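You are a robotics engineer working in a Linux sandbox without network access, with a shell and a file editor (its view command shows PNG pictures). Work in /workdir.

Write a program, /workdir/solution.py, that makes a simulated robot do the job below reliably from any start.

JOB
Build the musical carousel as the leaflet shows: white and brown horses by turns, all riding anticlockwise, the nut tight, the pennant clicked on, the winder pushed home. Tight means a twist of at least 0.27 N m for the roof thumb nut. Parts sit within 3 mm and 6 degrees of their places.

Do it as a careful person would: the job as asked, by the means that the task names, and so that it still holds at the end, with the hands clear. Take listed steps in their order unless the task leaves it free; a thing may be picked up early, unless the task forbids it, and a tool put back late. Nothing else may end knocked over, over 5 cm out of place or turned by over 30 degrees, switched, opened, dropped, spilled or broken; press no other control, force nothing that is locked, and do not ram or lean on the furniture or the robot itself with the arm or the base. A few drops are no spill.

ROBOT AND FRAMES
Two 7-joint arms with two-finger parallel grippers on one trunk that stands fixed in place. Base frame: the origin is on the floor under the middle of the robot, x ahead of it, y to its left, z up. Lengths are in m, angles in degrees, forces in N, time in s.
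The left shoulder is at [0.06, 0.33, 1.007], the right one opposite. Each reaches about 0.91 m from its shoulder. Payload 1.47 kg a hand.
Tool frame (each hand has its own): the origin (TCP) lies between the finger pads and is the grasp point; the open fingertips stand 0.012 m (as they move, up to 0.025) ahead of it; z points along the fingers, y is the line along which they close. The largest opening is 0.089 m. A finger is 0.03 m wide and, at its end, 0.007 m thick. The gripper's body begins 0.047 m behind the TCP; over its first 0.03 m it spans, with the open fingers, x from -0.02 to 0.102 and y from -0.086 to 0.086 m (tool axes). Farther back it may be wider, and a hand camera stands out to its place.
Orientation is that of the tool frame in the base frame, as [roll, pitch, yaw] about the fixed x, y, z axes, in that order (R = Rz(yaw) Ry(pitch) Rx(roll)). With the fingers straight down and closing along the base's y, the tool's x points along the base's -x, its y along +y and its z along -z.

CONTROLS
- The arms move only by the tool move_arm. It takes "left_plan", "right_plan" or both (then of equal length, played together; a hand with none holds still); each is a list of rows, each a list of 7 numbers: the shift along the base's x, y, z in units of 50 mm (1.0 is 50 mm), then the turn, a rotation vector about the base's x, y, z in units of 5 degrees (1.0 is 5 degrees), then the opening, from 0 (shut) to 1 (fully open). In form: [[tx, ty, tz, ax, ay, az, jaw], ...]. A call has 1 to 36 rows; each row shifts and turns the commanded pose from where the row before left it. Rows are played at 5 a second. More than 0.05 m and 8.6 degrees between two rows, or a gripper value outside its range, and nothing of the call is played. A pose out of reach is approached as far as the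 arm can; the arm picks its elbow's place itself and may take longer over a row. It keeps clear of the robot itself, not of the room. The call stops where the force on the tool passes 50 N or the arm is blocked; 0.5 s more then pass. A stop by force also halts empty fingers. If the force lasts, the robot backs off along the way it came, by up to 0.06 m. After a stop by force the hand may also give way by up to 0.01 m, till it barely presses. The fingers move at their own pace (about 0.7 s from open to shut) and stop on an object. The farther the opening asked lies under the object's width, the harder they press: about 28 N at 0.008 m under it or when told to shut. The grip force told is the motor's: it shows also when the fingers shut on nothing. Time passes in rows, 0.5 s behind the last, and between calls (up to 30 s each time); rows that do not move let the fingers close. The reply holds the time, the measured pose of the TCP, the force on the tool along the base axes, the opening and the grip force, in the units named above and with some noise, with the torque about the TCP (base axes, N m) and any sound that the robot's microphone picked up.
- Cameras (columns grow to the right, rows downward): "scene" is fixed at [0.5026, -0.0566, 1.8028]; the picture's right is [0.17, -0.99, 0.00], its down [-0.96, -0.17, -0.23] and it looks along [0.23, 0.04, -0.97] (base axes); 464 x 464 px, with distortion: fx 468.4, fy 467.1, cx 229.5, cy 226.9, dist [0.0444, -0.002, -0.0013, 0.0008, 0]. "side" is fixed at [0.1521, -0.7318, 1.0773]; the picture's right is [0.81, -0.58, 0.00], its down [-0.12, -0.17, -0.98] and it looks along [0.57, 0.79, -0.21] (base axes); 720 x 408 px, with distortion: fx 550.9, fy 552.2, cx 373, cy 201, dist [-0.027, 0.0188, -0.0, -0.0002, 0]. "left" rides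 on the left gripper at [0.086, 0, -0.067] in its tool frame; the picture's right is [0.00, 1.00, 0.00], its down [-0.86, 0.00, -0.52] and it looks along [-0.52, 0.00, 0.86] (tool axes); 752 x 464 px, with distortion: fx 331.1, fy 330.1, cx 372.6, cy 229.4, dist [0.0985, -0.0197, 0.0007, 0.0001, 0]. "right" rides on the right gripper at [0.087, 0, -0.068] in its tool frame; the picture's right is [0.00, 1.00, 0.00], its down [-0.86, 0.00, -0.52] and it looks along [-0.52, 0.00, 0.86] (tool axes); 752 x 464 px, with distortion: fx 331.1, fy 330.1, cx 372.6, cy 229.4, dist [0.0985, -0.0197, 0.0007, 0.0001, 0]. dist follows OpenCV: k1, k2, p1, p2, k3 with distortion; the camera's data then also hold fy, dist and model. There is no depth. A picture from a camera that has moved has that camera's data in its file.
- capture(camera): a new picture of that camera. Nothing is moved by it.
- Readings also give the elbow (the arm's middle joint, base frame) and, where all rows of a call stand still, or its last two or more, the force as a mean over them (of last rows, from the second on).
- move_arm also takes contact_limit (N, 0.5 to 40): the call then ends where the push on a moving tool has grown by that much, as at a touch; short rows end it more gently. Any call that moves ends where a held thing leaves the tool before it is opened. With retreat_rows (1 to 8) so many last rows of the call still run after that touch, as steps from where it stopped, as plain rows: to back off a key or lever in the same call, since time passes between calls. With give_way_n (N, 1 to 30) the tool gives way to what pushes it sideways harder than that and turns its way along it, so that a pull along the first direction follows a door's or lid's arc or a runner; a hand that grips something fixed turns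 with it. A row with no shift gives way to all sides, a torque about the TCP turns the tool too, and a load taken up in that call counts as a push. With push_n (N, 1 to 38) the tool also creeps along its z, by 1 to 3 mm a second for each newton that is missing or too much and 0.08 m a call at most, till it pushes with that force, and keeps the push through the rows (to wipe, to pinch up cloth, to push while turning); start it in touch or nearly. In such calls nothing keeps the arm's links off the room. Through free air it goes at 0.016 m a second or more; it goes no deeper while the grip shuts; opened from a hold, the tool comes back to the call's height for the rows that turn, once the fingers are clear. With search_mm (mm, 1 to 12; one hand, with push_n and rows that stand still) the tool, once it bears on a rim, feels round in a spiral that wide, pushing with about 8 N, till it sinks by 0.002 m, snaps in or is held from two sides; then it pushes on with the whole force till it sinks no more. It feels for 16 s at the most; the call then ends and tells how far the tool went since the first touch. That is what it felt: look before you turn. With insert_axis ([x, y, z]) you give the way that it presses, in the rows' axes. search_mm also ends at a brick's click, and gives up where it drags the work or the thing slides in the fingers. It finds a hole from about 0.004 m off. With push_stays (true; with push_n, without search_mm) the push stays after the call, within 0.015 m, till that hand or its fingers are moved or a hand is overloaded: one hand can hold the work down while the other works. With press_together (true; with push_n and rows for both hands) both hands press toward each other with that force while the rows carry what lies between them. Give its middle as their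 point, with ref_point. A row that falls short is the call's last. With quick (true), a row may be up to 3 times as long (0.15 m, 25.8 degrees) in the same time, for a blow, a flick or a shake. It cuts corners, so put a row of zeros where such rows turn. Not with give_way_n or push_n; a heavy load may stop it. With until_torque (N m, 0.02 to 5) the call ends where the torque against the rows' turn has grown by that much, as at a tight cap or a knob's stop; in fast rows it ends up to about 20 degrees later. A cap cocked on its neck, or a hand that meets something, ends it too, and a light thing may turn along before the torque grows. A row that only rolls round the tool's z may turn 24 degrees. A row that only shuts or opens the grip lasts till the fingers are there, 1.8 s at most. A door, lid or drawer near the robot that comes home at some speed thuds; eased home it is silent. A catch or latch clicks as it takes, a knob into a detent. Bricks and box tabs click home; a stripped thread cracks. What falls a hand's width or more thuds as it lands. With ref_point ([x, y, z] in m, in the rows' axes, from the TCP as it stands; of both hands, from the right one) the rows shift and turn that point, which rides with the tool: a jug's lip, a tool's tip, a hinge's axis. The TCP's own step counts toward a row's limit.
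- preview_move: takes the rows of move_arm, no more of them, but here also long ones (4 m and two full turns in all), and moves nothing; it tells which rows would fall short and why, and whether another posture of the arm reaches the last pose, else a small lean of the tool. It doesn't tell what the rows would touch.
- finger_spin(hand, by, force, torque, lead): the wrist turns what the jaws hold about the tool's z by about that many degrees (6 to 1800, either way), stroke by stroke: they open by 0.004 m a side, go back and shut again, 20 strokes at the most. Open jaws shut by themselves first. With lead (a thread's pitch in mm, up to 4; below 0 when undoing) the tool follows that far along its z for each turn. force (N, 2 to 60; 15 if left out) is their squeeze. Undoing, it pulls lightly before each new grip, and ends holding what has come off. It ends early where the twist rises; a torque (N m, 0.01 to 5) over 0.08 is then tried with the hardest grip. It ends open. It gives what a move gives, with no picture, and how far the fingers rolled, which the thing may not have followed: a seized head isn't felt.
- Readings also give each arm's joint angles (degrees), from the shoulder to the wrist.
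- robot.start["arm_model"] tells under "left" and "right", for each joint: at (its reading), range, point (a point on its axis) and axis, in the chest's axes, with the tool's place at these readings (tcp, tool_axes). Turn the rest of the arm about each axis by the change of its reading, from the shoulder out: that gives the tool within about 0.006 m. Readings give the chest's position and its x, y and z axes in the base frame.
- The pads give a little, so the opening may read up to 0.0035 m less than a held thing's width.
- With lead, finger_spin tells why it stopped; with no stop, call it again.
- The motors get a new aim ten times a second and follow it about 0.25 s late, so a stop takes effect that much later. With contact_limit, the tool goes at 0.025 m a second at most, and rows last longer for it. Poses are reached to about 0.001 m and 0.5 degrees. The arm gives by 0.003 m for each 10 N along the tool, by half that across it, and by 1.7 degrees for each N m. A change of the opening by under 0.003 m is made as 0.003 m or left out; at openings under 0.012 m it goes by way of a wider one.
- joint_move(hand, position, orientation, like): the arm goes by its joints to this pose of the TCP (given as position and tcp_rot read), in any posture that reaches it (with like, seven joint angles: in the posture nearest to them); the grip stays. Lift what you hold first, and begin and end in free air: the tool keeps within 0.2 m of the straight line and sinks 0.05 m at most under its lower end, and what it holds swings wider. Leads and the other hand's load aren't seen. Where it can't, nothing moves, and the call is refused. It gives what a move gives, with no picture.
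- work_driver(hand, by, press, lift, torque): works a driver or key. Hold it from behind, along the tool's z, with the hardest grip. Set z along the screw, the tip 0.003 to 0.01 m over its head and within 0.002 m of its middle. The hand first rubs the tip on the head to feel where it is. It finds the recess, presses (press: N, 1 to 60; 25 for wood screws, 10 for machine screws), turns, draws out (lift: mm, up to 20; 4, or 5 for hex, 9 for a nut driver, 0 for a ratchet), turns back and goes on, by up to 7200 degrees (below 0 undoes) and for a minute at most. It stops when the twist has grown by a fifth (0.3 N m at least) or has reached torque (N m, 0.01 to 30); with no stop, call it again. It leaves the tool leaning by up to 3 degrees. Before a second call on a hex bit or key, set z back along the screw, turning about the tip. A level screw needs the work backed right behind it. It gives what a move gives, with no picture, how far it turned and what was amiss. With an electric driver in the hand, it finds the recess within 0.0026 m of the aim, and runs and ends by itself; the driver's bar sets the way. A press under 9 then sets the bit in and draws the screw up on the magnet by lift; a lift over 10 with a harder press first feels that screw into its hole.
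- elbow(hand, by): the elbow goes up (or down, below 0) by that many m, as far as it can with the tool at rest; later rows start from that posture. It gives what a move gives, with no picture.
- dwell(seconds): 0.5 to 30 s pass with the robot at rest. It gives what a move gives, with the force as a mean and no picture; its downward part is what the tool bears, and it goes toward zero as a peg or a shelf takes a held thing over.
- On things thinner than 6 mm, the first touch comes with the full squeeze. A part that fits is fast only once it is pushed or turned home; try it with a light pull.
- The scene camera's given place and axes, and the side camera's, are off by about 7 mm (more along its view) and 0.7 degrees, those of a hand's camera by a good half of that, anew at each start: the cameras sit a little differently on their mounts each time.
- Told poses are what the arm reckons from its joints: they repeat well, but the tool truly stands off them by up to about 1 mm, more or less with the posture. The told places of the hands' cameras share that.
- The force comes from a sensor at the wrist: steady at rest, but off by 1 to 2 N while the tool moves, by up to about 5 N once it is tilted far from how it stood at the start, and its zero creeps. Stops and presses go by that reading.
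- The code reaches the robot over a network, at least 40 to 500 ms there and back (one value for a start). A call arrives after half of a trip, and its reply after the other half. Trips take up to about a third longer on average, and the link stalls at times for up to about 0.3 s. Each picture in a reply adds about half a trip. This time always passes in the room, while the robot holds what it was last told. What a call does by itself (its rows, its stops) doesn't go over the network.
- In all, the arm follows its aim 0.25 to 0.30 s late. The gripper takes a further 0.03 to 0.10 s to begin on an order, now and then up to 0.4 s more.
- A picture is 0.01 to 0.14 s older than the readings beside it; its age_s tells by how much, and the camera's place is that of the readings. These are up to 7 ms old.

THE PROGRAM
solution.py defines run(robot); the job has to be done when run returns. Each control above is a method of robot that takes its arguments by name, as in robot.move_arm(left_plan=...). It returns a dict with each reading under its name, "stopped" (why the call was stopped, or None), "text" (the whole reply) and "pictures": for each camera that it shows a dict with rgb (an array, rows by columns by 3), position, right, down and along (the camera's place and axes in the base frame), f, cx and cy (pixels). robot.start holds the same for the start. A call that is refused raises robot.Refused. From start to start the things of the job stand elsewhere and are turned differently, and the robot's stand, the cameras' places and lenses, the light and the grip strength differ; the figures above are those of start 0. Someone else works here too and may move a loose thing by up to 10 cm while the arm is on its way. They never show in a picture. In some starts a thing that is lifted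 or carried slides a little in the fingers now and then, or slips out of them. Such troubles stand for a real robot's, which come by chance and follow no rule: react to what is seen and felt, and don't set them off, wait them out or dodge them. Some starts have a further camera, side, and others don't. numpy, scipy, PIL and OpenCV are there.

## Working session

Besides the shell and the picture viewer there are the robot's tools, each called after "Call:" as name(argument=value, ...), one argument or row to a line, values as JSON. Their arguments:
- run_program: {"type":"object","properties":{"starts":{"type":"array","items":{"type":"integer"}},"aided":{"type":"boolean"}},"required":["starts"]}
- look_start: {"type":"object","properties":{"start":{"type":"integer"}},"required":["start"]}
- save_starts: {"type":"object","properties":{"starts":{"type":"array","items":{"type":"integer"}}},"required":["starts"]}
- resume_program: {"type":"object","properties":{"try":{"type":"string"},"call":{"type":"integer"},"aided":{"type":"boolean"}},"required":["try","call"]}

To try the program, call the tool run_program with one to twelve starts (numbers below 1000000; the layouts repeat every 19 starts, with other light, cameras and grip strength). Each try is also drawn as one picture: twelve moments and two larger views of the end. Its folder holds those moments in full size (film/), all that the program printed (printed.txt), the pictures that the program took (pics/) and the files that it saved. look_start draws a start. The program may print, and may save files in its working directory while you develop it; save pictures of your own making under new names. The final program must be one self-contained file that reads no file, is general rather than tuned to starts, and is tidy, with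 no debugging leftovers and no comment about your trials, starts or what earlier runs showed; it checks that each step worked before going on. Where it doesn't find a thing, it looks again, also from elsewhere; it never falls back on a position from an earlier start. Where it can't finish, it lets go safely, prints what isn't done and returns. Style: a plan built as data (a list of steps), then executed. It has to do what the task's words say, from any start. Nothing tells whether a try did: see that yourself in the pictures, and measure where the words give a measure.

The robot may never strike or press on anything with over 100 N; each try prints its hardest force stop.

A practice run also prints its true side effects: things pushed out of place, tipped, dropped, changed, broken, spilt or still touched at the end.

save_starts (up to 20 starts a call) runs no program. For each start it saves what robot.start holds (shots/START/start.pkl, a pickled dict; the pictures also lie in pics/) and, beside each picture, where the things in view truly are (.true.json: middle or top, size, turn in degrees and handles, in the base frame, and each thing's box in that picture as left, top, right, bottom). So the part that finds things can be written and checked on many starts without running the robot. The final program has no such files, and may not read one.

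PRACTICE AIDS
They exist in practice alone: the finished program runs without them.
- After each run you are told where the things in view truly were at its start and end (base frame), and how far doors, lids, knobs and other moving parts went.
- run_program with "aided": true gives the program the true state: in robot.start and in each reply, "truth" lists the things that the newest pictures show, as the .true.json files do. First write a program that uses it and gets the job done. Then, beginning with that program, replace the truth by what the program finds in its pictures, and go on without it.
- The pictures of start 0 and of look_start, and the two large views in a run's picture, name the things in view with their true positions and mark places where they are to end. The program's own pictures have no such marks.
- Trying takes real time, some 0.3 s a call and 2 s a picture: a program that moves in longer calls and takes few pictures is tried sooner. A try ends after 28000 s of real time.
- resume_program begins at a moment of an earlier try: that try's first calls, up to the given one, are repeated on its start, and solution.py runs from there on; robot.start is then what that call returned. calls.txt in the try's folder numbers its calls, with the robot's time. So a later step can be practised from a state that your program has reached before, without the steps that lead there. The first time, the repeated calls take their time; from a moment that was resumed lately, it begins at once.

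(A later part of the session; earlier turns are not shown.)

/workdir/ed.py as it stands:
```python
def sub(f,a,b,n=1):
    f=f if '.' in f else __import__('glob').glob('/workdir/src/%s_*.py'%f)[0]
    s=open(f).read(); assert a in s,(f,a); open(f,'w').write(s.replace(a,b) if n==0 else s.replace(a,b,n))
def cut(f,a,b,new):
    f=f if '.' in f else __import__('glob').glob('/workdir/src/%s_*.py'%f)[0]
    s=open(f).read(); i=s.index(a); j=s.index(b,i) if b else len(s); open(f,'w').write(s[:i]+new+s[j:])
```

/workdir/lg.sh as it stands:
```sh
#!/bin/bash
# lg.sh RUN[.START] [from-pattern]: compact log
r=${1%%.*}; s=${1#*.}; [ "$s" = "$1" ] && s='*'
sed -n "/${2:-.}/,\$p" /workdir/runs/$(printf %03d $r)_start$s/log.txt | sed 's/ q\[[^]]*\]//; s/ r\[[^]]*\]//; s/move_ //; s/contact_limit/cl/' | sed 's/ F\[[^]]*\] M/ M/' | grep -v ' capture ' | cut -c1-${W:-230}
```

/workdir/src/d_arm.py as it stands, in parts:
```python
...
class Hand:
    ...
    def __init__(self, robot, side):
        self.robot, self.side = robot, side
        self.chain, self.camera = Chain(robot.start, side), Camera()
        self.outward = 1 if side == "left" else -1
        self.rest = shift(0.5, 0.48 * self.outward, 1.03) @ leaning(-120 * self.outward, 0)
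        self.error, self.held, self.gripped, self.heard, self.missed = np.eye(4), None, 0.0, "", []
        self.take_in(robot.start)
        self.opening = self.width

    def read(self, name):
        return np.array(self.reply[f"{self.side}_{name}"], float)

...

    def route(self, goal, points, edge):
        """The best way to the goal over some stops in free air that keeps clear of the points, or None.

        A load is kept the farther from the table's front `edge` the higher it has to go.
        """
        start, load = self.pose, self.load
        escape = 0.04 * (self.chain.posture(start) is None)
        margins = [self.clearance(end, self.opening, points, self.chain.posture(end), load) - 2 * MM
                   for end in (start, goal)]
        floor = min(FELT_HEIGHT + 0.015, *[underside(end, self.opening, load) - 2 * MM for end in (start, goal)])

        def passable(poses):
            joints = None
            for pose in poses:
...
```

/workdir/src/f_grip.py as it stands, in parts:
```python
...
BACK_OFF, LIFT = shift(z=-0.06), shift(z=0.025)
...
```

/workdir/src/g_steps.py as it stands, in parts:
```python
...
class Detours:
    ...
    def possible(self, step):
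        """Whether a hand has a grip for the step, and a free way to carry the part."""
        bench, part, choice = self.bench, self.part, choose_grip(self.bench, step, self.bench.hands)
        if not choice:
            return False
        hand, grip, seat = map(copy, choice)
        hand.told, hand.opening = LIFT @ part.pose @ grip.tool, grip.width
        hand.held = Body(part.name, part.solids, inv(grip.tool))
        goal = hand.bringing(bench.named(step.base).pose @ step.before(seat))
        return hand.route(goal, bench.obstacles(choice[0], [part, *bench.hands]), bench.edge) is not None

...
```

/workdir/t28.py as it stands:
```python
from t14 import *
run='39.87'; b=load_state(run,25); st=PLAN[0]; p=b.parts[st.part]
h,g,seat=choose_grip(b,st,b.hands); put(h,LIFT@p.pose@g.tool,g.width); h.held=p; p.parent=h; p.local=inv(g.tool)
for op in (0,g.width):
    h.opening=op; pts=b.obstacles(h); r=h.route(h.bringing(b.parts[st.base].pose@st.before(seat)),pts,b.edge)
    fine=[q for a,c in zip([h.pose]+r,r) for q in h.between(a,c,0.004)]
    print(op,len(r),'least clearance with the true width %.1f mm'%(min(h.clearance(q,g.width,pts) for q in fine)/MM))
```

```bash
cd /workdir; python - <<'EOF'
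from ed import *
s=open('src/d_arm.py').read(); i=s.index('    def route(')
s=s[:i]+s[i:].replace('self.opening','opening').replace('start, load = self.pose, self.load','start, load, opening = self.pose, self.load, self.width if self.held else self.opening')
open('src/d_arm.py','w').write(s)
sub('g','hand.told, hand.opening = LIFT','hand.told, hand.width = LIFT')
EOF
python t28.py; for s in 85 76; do W=200 ./lg.sh 39.$s "fell short" | grep -vE "^ #" | head -24; done
```

```text
0 21 least clearance with the true width 6.7 mm
0.0395 21 least clearance with the true width 6.7 mm
PRINT Once more, since the right hand fell short of its aim.
REFIT [0.17 0.14 0.14 0.21 0.13 0.15 0.17 0.14 0.15 0.21 0.24 0.14 0.13 0.27 0.14 0.16 0.13 0.14 0.14 0.14 0.15 0.14 0.13 0.15]
REFIT [0.17 0.13 0.13 0.13 0.13 0.13 0.13 0.13 0.13 0.13 0.13 0.13 0.13 0.13 0.13 0.13 0.13 0.13 0.13 0.13 0.13 0.13 0.13 0.13]
LEFT movement [-1.36 -0.90 0.75 | -0.50 -0.06 yaw 0.44] dru 12/645 cov 72/118 roo 87/310 col 77/119 mov 15/112 fwhor 85/101 swhor 84/82 fbhor 82/97 sbhor 84/99 win 74/49 pen 81/38
REFIT [0.22 0.19 0.19 0.2 0.17 0.21 0.19 0.17 0.19 0.2 0.2 0.19 0.17 0.22 0.19 0.22 0.16 0.17 0.17 0.18 0.19 0.19 0.19 0.19]
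REFIT [0.95 0.91]
REFIT [0.9 0.86]
REFIT [0.98 0.94]
REFIT [0.71 0.69]
REFIT [0.34 0.54 0.54 0.53 0.14 0.5 0.54 0.29 0.53 0.33 0.26 0.21 0.55 0.25 0.54 0.28 0.16 0.17 0.3 0.54 0.54 0.25 0.19 0.19]
REFIT [0.89 0.85]
REFIT [0.8 0.78]
REFIT [0.79 0.77]
REFIT [0.83 0.8 ]
REFIT [0.66 0.62 0.61 0.62 0.17 0.62 0.62 0.62 0.62 0.63 0.18 0.62 0.62 0.61 0.62 0.61 0.12 0.15 0.61 0.61 0.61 0.63 0.12 0.12]
REFIT [0.9 0.86]
REFIT [0.89 0.86]
LOCATE drum 0.85/0
FOUND drum [734.07 -12.01 748.96 | 0.00 0.00 yaw -101.28]
STEP set in the movement right heading 180 tilt 25 [-0.48 0.00 39.04 | -0.00 -155.00 yaw 180.00]
TAKE movement [-0.03 0.47 0.00 | 0.00 0.00 yaw 0.26] err [-0.26 -0.38 -0.07 | 0.06 -0.00 yaw -0.04] cov 68/141 pla 72/263 mov 19/220 win 73/88 nut 80/107
CHECKPOINT 75 trouble cpu 50
PRINT Once more, since the movement isn't where it was.
REFIT [0.23 0.19 0.19 0.19 0.19 0.19 0.19 0.18 0.19 0.19 0.12 0.19 0.19 0.19 0.19 0.18 0.11 0.11 0.12 0.12 0.19 0.19 0.19 0.19]
PRINT Once more, since the right hand fell short of its aim.
REFIT [0.19 0.15 0.16 0.27 0.15 0.27 0.21 0.16 0.16 0.23 0.37 0.16 0.13 0.37 0.19 0.27 0.14 0.14 0.15 0.15 0.17 0.16 0.17 0.17]
REFIT [0.18 0.14 0.14 0.14 0.13 0.14 0.14 0.13 0.14 0.14 0.14 0.14 0.14 0.14 0.14 0.14 0.14 0.14 0.14 0.13 0.14 0.14 0.14 0.13]
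LEFT movement [1.17 -0.84 -1.47 | 0.03 0.34 yaw 1.71] dru 14/678 cov 64/124 roo 79/331 col 78/121 mov 16/92 fwhor 76/107 swhor 77/88 fbhor 70/125 sbhor 77/95 win 65/52 pen 76/22
REFIT [0.24 0.2 0.21 0.19 0.18 0.2 0.2 0.19 0.2 0.22 0.22 0.18 0.19 0.22 0.2 0.28 0.18 0.17 0.17 0.19 0.2 0.21 0.2 0.17]
REFIT [0.95 0.91]
REFIT [0.86 0.82]
REFIT [0.93 0.89]
REFIT [0.7 0.68]
REFIT [0.36 0.57 0.57 0.55 0.13 0.55 0.57 0.31 0.55 0.34 0.31 0.18 0.57 0.43 0.57 0.3 0.15 0.16 0.38 0.56 0.57 0.22 0.19 0.17]
REFIT [0.86 0.82]
REFIT [0.73 0.73]
REFIT [0.75 0.73]
REFIT [0.77 0.74]
REFIT [0.69 0.65]
REFIT [0.85 0.82]
REFIT [0.83 0.8 ]
LOCATE drum 0.81/0 0.65/0 0.64/0
FOUND drum [727.75 -13.53 750.06 | 0.00 0.00 yaw -100.57]
STEP set in the movement right heading 180 tilt 25 [-0.48 0.00 39.04 | -0.00 -155.00 yaw 180.00]
TAKE movement [0.13 0.28 -0.00 | 0.00 0.00 yaw 0.32] err [0.66 -0.07 -0.41 | -0.01 0.07 yaw 0.05] cov 66/141 pla 58/262 mov 23/213 win 78/85 nut 70/118
CHECKPOINT 77 trouble cpu 48
PRINT Once more, since the movement isn't where it was.
REFIT [0.25 0.21 0.21 0.21 0.21 0.21 0.21 0.21 0.21 0.21 0.21 0.21 0.21 0.21 0.21 0.21 0.21 0.21 0.21 0.21 0.21 0.21 0.21 0.21]
```

```bash
cd /workdir; wc -l src/*; cat src/e_bench.py
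```

```text
   270 src/a_geom.py
   134 src/b_kit.py
   401 src/c_vision.py
   325 src/d_arm.py
   298 src/e_bench.py
   106 src/f_grip.py
   545 src/g_steps.py
    47 src/y_plan.py
    32 src/z_run.py
  2158 total

# ---------------------------------------------------------------- the workbench

# What each hand looks at first: how far out and back on the board, heading, tilt and distance.
SURVEY = [(0.2, -0.04, 90, -10, 0.26), (0.2, -0.02, 20, 5, 0.28), (0.13, -0.02, -90, 0, 0.3),
          (0.05, -0.03, -55, 25, 0.3), (0.19, -0.05, -165, -22, 0.31)]


class Bench:
    """The two hands, and the board with the parts as far as they have been found."""

    def __init__(self, robot):
        self.robot, self.hands = robot, [Hand(robot, side) for side in ("left", "right")]
        self.overhead, self.parts = Camera(), kit()
        self.board, self.leaflet, self.stands = Body("board", BOARD), Body("leaflet", LEAFLET, spacing=0.03), []

    @property
    def things(self):
        return [body for body in (self.board, *self.stands, *self.parts.values()) if body.pose is not None]

    @property
    def edge(self):
        """How far ahead the table begins."""
        return self.board.pose[0, 3] - FELT_SIZE[1] / 2 - MARGIN

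    @property
    def lost(self):
        return [part for part in self.parts.values() if part.local is None]

    def named(self, name):
        return self.parts.get(name, self.board)

    def other(self, hand):
        return self.hands[hand is self.hands[0]]

    # ------------------------------------------------------------ getting about

    def obstacles(self, hand, without=()):
        """Points on all that the hand has to keep clear of."""
        bodies = [body for body in (*self.things[1:], self.leaflet) if body not in (hand.held, *without)]
        if self.other(hand) not in without:
            bodies += [self.other(hand).gripper, self.other(hand).forearm]
        return np.concatenate([apply(body.pose, body.surface) for body in bodies])

    def travel(self, hand, goal, *keep_off):
        poses = hand.route(goal, np.concatenate([self.obstacles(hand), *keep_off]), self.edge)
        if poses is None or hand.move(*poses, pause=1) or not alike(hand.pose, goal, 8 * MM, 4):
            hand.missed.append(goal)
            raise Trouble(f"the {hand.side} hand {'fell short of its aim' if poses else 'has no free way'}")

    def park(self, hand):
        """Brings the hand to its resting place, and the elbow upright if it has strayed."""
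        if norm(hand.pose[:3, 3] - hand.rest[:3, 3]) > 0.02:
            self.travel(hand, hand.rest)
            if norm(hand.read("elbow") - hand.chain.forward(hand.chain.posture(hand.rest))[1][3]) > 0.05:
                with suppress(self.robot.Refused):
                    hand.swing(hand.rest)

    def stand_back(self):
        """Opens the hands a little, draws them back from whatever they are at, and parks them."""
        for hand in self.hands:
            hand.held = None
            hand.jaws(min(hand.width + 8 * MM, WIDEST))
            if hand.clearance(hand.pose, hand.opening, self.obstacles(hand)) < 0.01:
                hand.move(hand.pose @ BACK_OFF, pace=0.005, contact_limit=8)
        for hand in self.hands * 2:
            with suppress(Trouble):
                self.park(hand)

    def watch(self, hand, point):
        """Brings a free hand to where its camera sees the point, best at right angles to the other hand's."""
        points, hiding = self.obstacles(hand), self.things + [self.other(hand).gripper]
        hand.opening, choices = WIDEST, []
        for heading, tilt, distance in product(range(0, 360, 15), (15, 30, 45), (0.2, 0.24, 0.28)):
            pose = looking_at(point, heading, tilt, distance)
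            askew = np.cos(np.radians(heading - heading_of(self.other(hand).pose))) ** 2
            swing = abs(hand.chain.wound(pose) - hand.chain.wound(hand.pose)) / 360
            choices.append((2 * askew + 5 * distance + abs(tilt - 30) / 100 + swing / 2, pose))
        for _, pose in sorted(choices, key=lambda choice: choice[0]):
            eye = (pose @ HAND_CAMERA)[:3, 3]
            if underside(pose, hand.opening) < FELT_HEIGHT + 0.03 or hand.clearance(pose, hand.opening, points) < 0.03:
                continue
            if cast(hiding, eye, unit(point - eye)[None])[0][0] > norm(point - eye) - 0.03:
                joints = hand.chain.posture(pose)
                if joints is None or hand.clearance(pose, hand.opening, points, joints) < 0.02:
                    continue
                poses = hand.route(pose, points, self.edge)
                if poses and not hand.move(*poses, pause=1):
                    return True
        return False

    # ------------------------------------------------------------ finding things

    def look(self, hand, *watched):
        """Takes a picture; learns from it where the hand truly is, and how the parts have shifted."""
        view = hand.look()
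        view.fingers += [self.other(hand).gripper, self.other(hand).forearm]
        held = [each.held for each in self.hands if each.held]
        still = [thing for thing in self.things if thing not in held]
        frees = [thing.free(0.7 if thing in watched else 0.05) for thing in still if isinstance(thing, Part)]
        fit([view], still, [Free(view, 1, 0.1), *frees], held, (8, 5, 3, 2), density=6)
        hand.error = view.pose @ inv(view.told @ hand.camera.mount)
        view.fingers[0].pose = hand.pose
        self.follow_winder(view)
        return view

    def look_with(self, hands, *watched):
        """Pictures from these hands, in which the drum is found again if it has been pushed aside."""
        drum = self.parts["drum"]
        views = [self.look(hand, drum, *watched) for hand in hands]
        if has_gone(views, drum, self.things, FAINT) and refit(views, drum, self.things) > SEEN:
            return [self.look(hand, drum, *watched) for hand in hands]
        return views

    def follow_winder(self, view):
        """Finds the winder again if it has slid out a little or the round drum has turned with it."""
        drum, winder, bush = self.parts["drum"], self.parts["winder"], Body("bush", [BUSH], np.eye(4))
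        bush.parent = drum

        def rating():
            marks = np.concatenate([edge_marks([view], body, self.things) for body in (winder, bush)])
            return (marks.sum() + 20 * FAINT) / (len(marks) + 20), len(marks), drum.pose, winder.local

        if winder.parent is not drum or drum.pose is None:
            return
        found = [rating()]
        believed, count, pose, _ = found[0]
        if believed < FAINT and count > 30:
            for yaw, out, roll in product(np.arange(-30, 20, 2.5), (1, 4.5, 8), (-10, 10)):
                drum.pose, winder.local = pose @ turn(z=yaw), shift(out * MM) @ IN_BUSH @ turn(roll, 3)
                frees = [Free(drum, 0.3, (0, 0, 1)), Free(winder, (2, 0.3, 0.7), (6, 3, 1))]
                fit([view], [winder, bush], frees, self.things, (5, 3))
                found.append(rating())
        best = max(found, key=lambda each: each[0])
        _, _, drum.pose, winder.local = best if best[0] > max(SEEN, believed + 0.15) else found[0]
        if len(found) > 1: log("FOLLOW", "%.2f > %.2f" % (believed, best[0]), fmt(inv(pose) @ drum.pose), fmt(winder.local))

    def expect_all_in_place(self, views):
        for part in self.parts.values():
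            if not part.parent and part.pose is not None and has_gone(views, part, self.things):
                raise Trouble(f"the {part.name} isn't where it was")

    def look_down(self):
        return View(self.robot.capture(camera="scene")["pictures"]["scene"], self.overhead)

    def overviews(self):
        """Pictures of the whole table: from above, then from each hand held high."""
        yield self.look_down()
        for hand in self.hands:
            hand.swing(looking_at((0.75, 0.05 * hand.outward, FELT_HEIGHT), 180, -20, 0.52))
            view = hand.look()
            hand.swing(hand.rest)
            yield view

    def find_board(self):
        for view in self.overviews():
            for self.board.pose in list(felt_patches(view)):
                learn_felt([view], [self.board])
                fit([view], [self.board], [Free(self.board, 10, (0, 0, 3))])
                self.leaflet.pose = self.board.pose
                if agreement([view], self.board, []) > 0.5 and self.locate(self.parts["drum"], [view]):
                    return view
        raise Trouble("the board with the drum is not to be seen")

    def felt_grid(self, beyond, spacing=2.5 * MM):
        """Places on the felt and so far beyond it, as far as the table goes in front."""
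        side, back = FELT_SIZE / 2
        x, y = np.meshgrid(np.arange(-side - beyond, side + beyond, spacing),
                           np.arange(-back - min(beyond, MARGIN), back + beyond, spacing))
        return apply(self.board.pose, np.stack([x, y, 0 * x], axis=-1)) * [1, 1, 0] + FELT_HEIGHT * UP

    def ground(self, places):
        """The places, moved up or down onto whatever lies there."""
        eye = apply(self.board.pose, 10 * UP)
        rays = unit(places.reshape(-1, 3) - eye)
        depth = np.minimum(cast(self.things, eye, rays)[0], (TABLE_HEIGHT - eye[2]) / rays[:, 2])
        return (eye + depth[:, None] * rays).reshape(places.shape)

    def standing(self, part, views, others):
        """Poses in which the part may stand upright: their agreement, the doubt about them, and the pose."""
        search, part.fallen = Search(views, others[1:] + [self.leaflet]), False
        yaws = yaw_of(self.board.pose) + np.arange(0, max(part.period, 1), 15.0)
        guesses = list(search.guesses(part, shift(z=part.raised), self.felt_grid(0.03), yaws))
        others = others + [each for each in self.parts.values() if each.parent and each.rides_on(part)]
        for support, part.pose in guesses:
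            if support > max(0.2, *[0.75 * guess[0] for guess in guesses]):
                showing = best_views(views, part.middle)
                if np.ptp(part.surface[:, 0]) > 0.1:
                    fit(showing, [part], [part.free(10)], others, (16, 11), density=6)
                fit(showing, [part], [part.free(5)], others, (8, 5, 3), density=6)
                for part.pose in search.likely_turns(part):
                    fit(showing, [part], [part.free(5)], others, (5, 3, 2), density=6)
                    yield agreement(showing, part, others), 0, part.pose

    def lying(self, part, views, others, spot, hiding):
        """The same for poses in which it may lie at a spot; those that sink into the ground are doubtful."""
        x, y = np.meshgrid(*[np.arange(-0.05, 0.05, 2.5 * MM)] * 2)
        showing, part.fallen = best_views(views, spot), True
        search, around = Search(showing, hiding), spot + np.stack([x, y, 0 * x], axis=-1)
        guesses = [guess for drop in {0, round(spot[2] - FELT_HEIGHT, 2)} for lie in part.lies()
                   for guess in search.guesses(part, lie, around - drop * UP, np.arange(0, 360.0, 15), count=1)]
        for support, part.pose in sorted(guesses, key=lambda guess: -guess[0])[:20]:
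            if support > 0.2:
                fit(showing, [part], [part.free(8)], others, (8, 6, 4), density=6)
                fit(showing, [part], [part.free(4)], others, (4, 3, 2))
                sunk = min(spot[2], FELT_HEIGHT) - part.lowest
                yield agreement(showing, part, others), 0.05 + 30 * max(0, sunk - 2 * MM), part.pose

    def on_table(self, part, views, others):
        hiding = others[1:] + [self.leaflet]
        for spot in list(Search(views, hiding).spots(part, self.ground(self.felt_grid(0.08)))):
            yield from self.lying(part, views, others, spot, hiding)

    def on_carousel(self, part, views, others):
        drum, hiding = self.parts["drum"], [thing for thing in others if np.ptp(thing.surface[:, 0]) < 0.1]
        if drum.pose is not None:
            spot = self.ground(apply(drum.pose, (0.02, 0.02, 0)))
            yield from self.lying(part, views, others, spot, hiding)

    def locate(self, part, views, fallen=False, least=SEEN):
        """Searches the pictures for a loose part, which may have fallen; tells whether it was found."""
        found = []
        for search in [self.standing] + [self.on_table, self.on_carousel] * (fallen and part.tips > 0):
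            part.pose = None
            if search != self.on_carousel or not found:
                found += [each for each in search(part, views, self.things) if each[0] > least]
        log("LOCATE", part.name, *["%.2f/%d" % (s - d, tilt_of(p)) for s, d, p in sorted(found, key=lambda f: f[1] - f[0])[:7]])
        _, doubt, part.pose = max(found, key=lambda each: each[0] - each[1], default=(0, 1, None))
        part.fallen = doubt > 0
        if any(thing.parent is part for thing in self.things):
            swivel(best_views(views, part.middle), part, self.things)
        if part.home is None and not part.fallen:
            part.home = shift(*part.pose[:2, 3], self.board.pose[2, 3]) @ turn(z=yaw_of(part.pose))
            self.stands += [Body("stand", part.stand, part.home)] * bool(part.stand)
        return part.pose is not None

    def tour(self, look, veer=0):
        """Pictures of the board from both hands, which stay well above whatever may stand on it."""
        drum = self.parts["drum"]
        spindle = apply(drum.home if drum.pose is None else drum.pose,
                        Lathe([(45, 100, ANY), (45, 215, ANY), (0, 215)]).surface(0.01))
        unknown = np.r_[self.felt_grid(0, 0.016).reshape(-1, 3) + 0.1 * UP, spindle]
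        views = []
        for hand in self.hands:
            hand.opening = WIDEST
            for out, back, heading, tilt, distance in SURVEY:
                point = apply(self.board.pose, (-hand.outward * out, back, 0))
                point[2] = FELT_HEIGHT
                with suppress(Trouble):
                    self.travel(hand, looking_at(point, hand.outward * (heading + veer), tilt, distance), unknown)
                    views.append(look(hand))
            self.travel(hand, hand.rest, unknown)
        return views

    def calibrate(self, views, reaches):
        """Fits the cameras' mounts together with all that has been found."""
        found = [part for part in self.parts.values() if part.pose is not None]
        frees = [Free(hand.camera, 6, 0.6) for hand in self.hands] + [Free(self.overhead, 20, 1.5)]
        frees += [Free(self.board, (6, 6, 1), (0, 0, 1))] + [part.free(5) for part in found]
        fit(views, [self.board, *found], frees, self.stands, reaches, density=7)
        learn_felt(views, self.things)

    def survey(self):
        for hand in self.hands:
            hand.swing(hand.rest)
        overview, views = self.find_board(), self.tour(Hand.look)
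        learn_felt(views, self.things)
        drum = self.parts["drum"]
        rough = drum.pose[:3, 3]
        nearest_first = sorted(views, key=lambda view: -unit(rough - view.eye) @ view.pose[:3, 2])
        if not any(self.locate(drum, [view]) for view in nearest_first):
            raise Trouble("the hands' cameras don't show the drum")
        correction = shift(*(drum.pose[:3, 3] - rough)[:2], FELT_HEIGHT - self.board.pose[2, 3])
        self.board.pose = self.leaflet.pose = correction @ self.board.pose
        if overview.camera is self.overhead:
            self.overhead.mount = inv(overview.told) @ correction @ overview.told
        self.calibrate(views + [overview], (16, 11, 7, 4))
        for part in self.parts.values():
            self.locate(part, views)
        self.calibrate(views + [overview], (4, 2))
        self.seek(views)

    def review(self):
        """Looks the board over again for loose parts that aren't where they were."""
        views = self.tour(self.look)
        for part in self.parts.values():
            if not part.parent and part.pose is not None:
                if refit(best_views(views, part.middle, 3), part, self.things) < SEEN:
                    part.pose = None
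        self.seek(views)

    def seek(self, views):
        """Searches for the lost parts in these pictures, and then in new ones from elsewhere."""
        for veer, least in ((0, SEEN), (35, FAINT), (-35, FAINT)):
            if veer and self.lost:
                views = views + self.tour(self.look, veer)
            for part in self.lost:
                if self.locate(part, views, fallen=True, least=least): log("FOUND", part.name, fmt(part.pose)); near(part)
```

```bash
cd /workdir; cat src/y_plan.py src/z_run.py; cat ed.py
```

```text
# ---------------------------------------------------------------- the plan

def on_spindle(height, seat=None):
    return shift(z=height * MM) if seat is None else seat, SPINDLE_TOP / MM - height


def in_socket(angle):
    """A horse's seat: seen from above, it heads anticlockwise round the platform."""
    return turn(z=angle) @ shift(SOCKET_RADIUS, 0, 4 * MM) @ turn(z=90), 12.3


def by_hub(height, tilts, inset=0):
    return grips(23.5, (0, 0, height), range(0, 360, 30), tilts, inset)


BY_KNOB = [grip for height, tilt, inset in ((73, 20, 8), (72, 30, 4), (70, 40, 0), (71, 50, 0), (76, 20, 8), (76, 35, 2))
           for grip in grips(11.8, (0, 0, height), ALL_ROUND, (tilt, -tilt), inset, cost=height // 76, spare=5)]
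BY_WINGS = [grip for x, z, tilt in ((26, -10, 16), (24, -11, 25), (23.7, -11, 26), (23.5, -11, 27), (21.5, -11, 35))
            for grip in grips(28, (x, 0, z), [180], [tilt])]
HOLD_WINDER = Step(Task.grasp, "winder", "drum", IN_BUSH, 0, BY_WINGS, way=(1, 0, 0))
PLAN = [
    Step(Task.set_in, "movement", "drum", shift(29.3 * MM, 0, 12 * MM), 7,
         grips(39.5, (3, 0, 11), (0, 180), (20, 25, 30, 35), play=(14, 5))),
    Step(Task.push_home, "winder", "drum", IN_BUSH, 18, BY_WINGS, way=(1, 0, 0)),
    Step(Task.set_in, "cover", "drum", *on_spindle(40), by_hub(5.7, [40])),
    Step(Task.set_in, "platform", "drum", *on_spindle(55, PLATFORM_SEAT), by_hub(6.5, [40])),
    Step(Task.mount, "first brown horse", "platform", *in_socket(90), BY_KNOB),
    Step(Task.mount, "second brown horse", "platform", *in_socket(270), BY_KNOB, wheel=90),
    Step(Task.mount, "first white horse", "platform", *in_socket(180), BY_KNOB),
    Step(Task.mount, "second white horse", "platform", *in_socket(0), BY_KNOB),
    Step(Task.straighten, "first brown horse", "platform", *in_socket(90), BY_KNOB),
    Step(Task.straighten, "second brown horse", "platform", *in_socket(270), BY_KNOB),
    Step(Task.straighten, "first white horse", "platform", *in_socket(180), BY_KNOB),
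    Step(Task.straighten, "second white horse", "platform", *in_socket(0), BY_KNOB),
    Step(Task.set_in, "column", "drum", *on_spindle(73),
         grips(25.5, (0, 0, 68), range(0, 360, 30), (30, 35, 40), inset=1)),
    Step(Task.set_in, "roof", "drum", *on_spindle(159), by_hub(27, (30, 40), inset=1)),
    Step(Task.screw_on, "nut", "drum", shift(z=200 * MM), 12.7, by_hub(2, [-25], inset=6), wheel=-45),
    Step(Task.tighten, "nut", "drum", shift(z=200 * MM), 0, grips(23.5, (0, 0, -2), range(0, 360, 5), [-60], inset=-10),
         wheel=-36),
    Step(Task.set_in, "pennant", "drum", shift(z=217.3 * MM), 6.7, grips(12.8, (0, 0, 1.5), range(15, 360, 30), (25, 35, 42), inset=2)),
    Step(Task.click_on, "pennant", "drum", shift(z=216 * MM), 0,
         grips(5, (0, 0, 16.5), (0, 180), (25, 30, 35, 40), play=(12, 12))),
    Step(Task.push_home, "winder", "drum", IN_BUSH, 18, BY_WINGS, way=(1, 0, 0)),
    Step(Task.level, "winder", "drum", IN_BUSH, 0, grips(14, (38, 0, -4), [180], [35], play=(0, 0)), way=(1, 0, 0)),
]
LEEWAYS = (0.7, 0.75, 0.8, 0.85, 0.9, 1)


def carry_out(bench, step):
    """Does a step; after a mishap it takes stock and begins the step anew."""
    for leeway in LEEWAYS:
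        try:
            return Task(bench, step, leeway).attempt()
        except Trouble as trouble:
            if isinstance(trouble, Shortfall) and trouble.bearable and leeway == 1:
                return None
            print(f"Once more, since {trouble}.")
            if not isinstance(trouble, Shortfall):
                with suppress(Trouble):
                    Task(bench, step).take_stock()
    return Task(bench, step).attempt()


def run(robot):
    bench, to_do = Bench(robot), list(PLAN)
    try:
        bench.survey(); bench.left = len(to_do); checkpoint("surveyed")
        for step in PLAN:
            try:
                carry_out(bench, step)
                to_do = [other for other in to_do if other is not step]; bench.left -= 1; checkpoint("done")
            except Shortfall as shortfall:
                print(f"Going on, though {shortfall}.")
    except (Trouble, robot.Refused) as trouble:
        print(f"Stopped, since {trouble}.")
    print(f"Not done: {', '.join(map(str, to_do))}." if to_do else "The carousel is built.")
    bench.stand_back()
def sub(f,a,b,n=1):
    f=f if '.' in f else __import__('glob').glob('/workdir/src/%s_*.py'%f)[0]
    s=open(f).read(); assert a in s,(f,a); open(f,'w').write(s.replace(a,b) if n==0 else s.replace(a,b,n))
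def cut(f,a,b,new):
    f=f if '.' in f else __import__('glob').glob('/workdir/src/%s_*.py'%f)[0]
    s=open(f).read(); i=s.index(a); j=s.index(b,i) if b else len(s); open(f,'w').write(s[:i]+new+s[j:])
```

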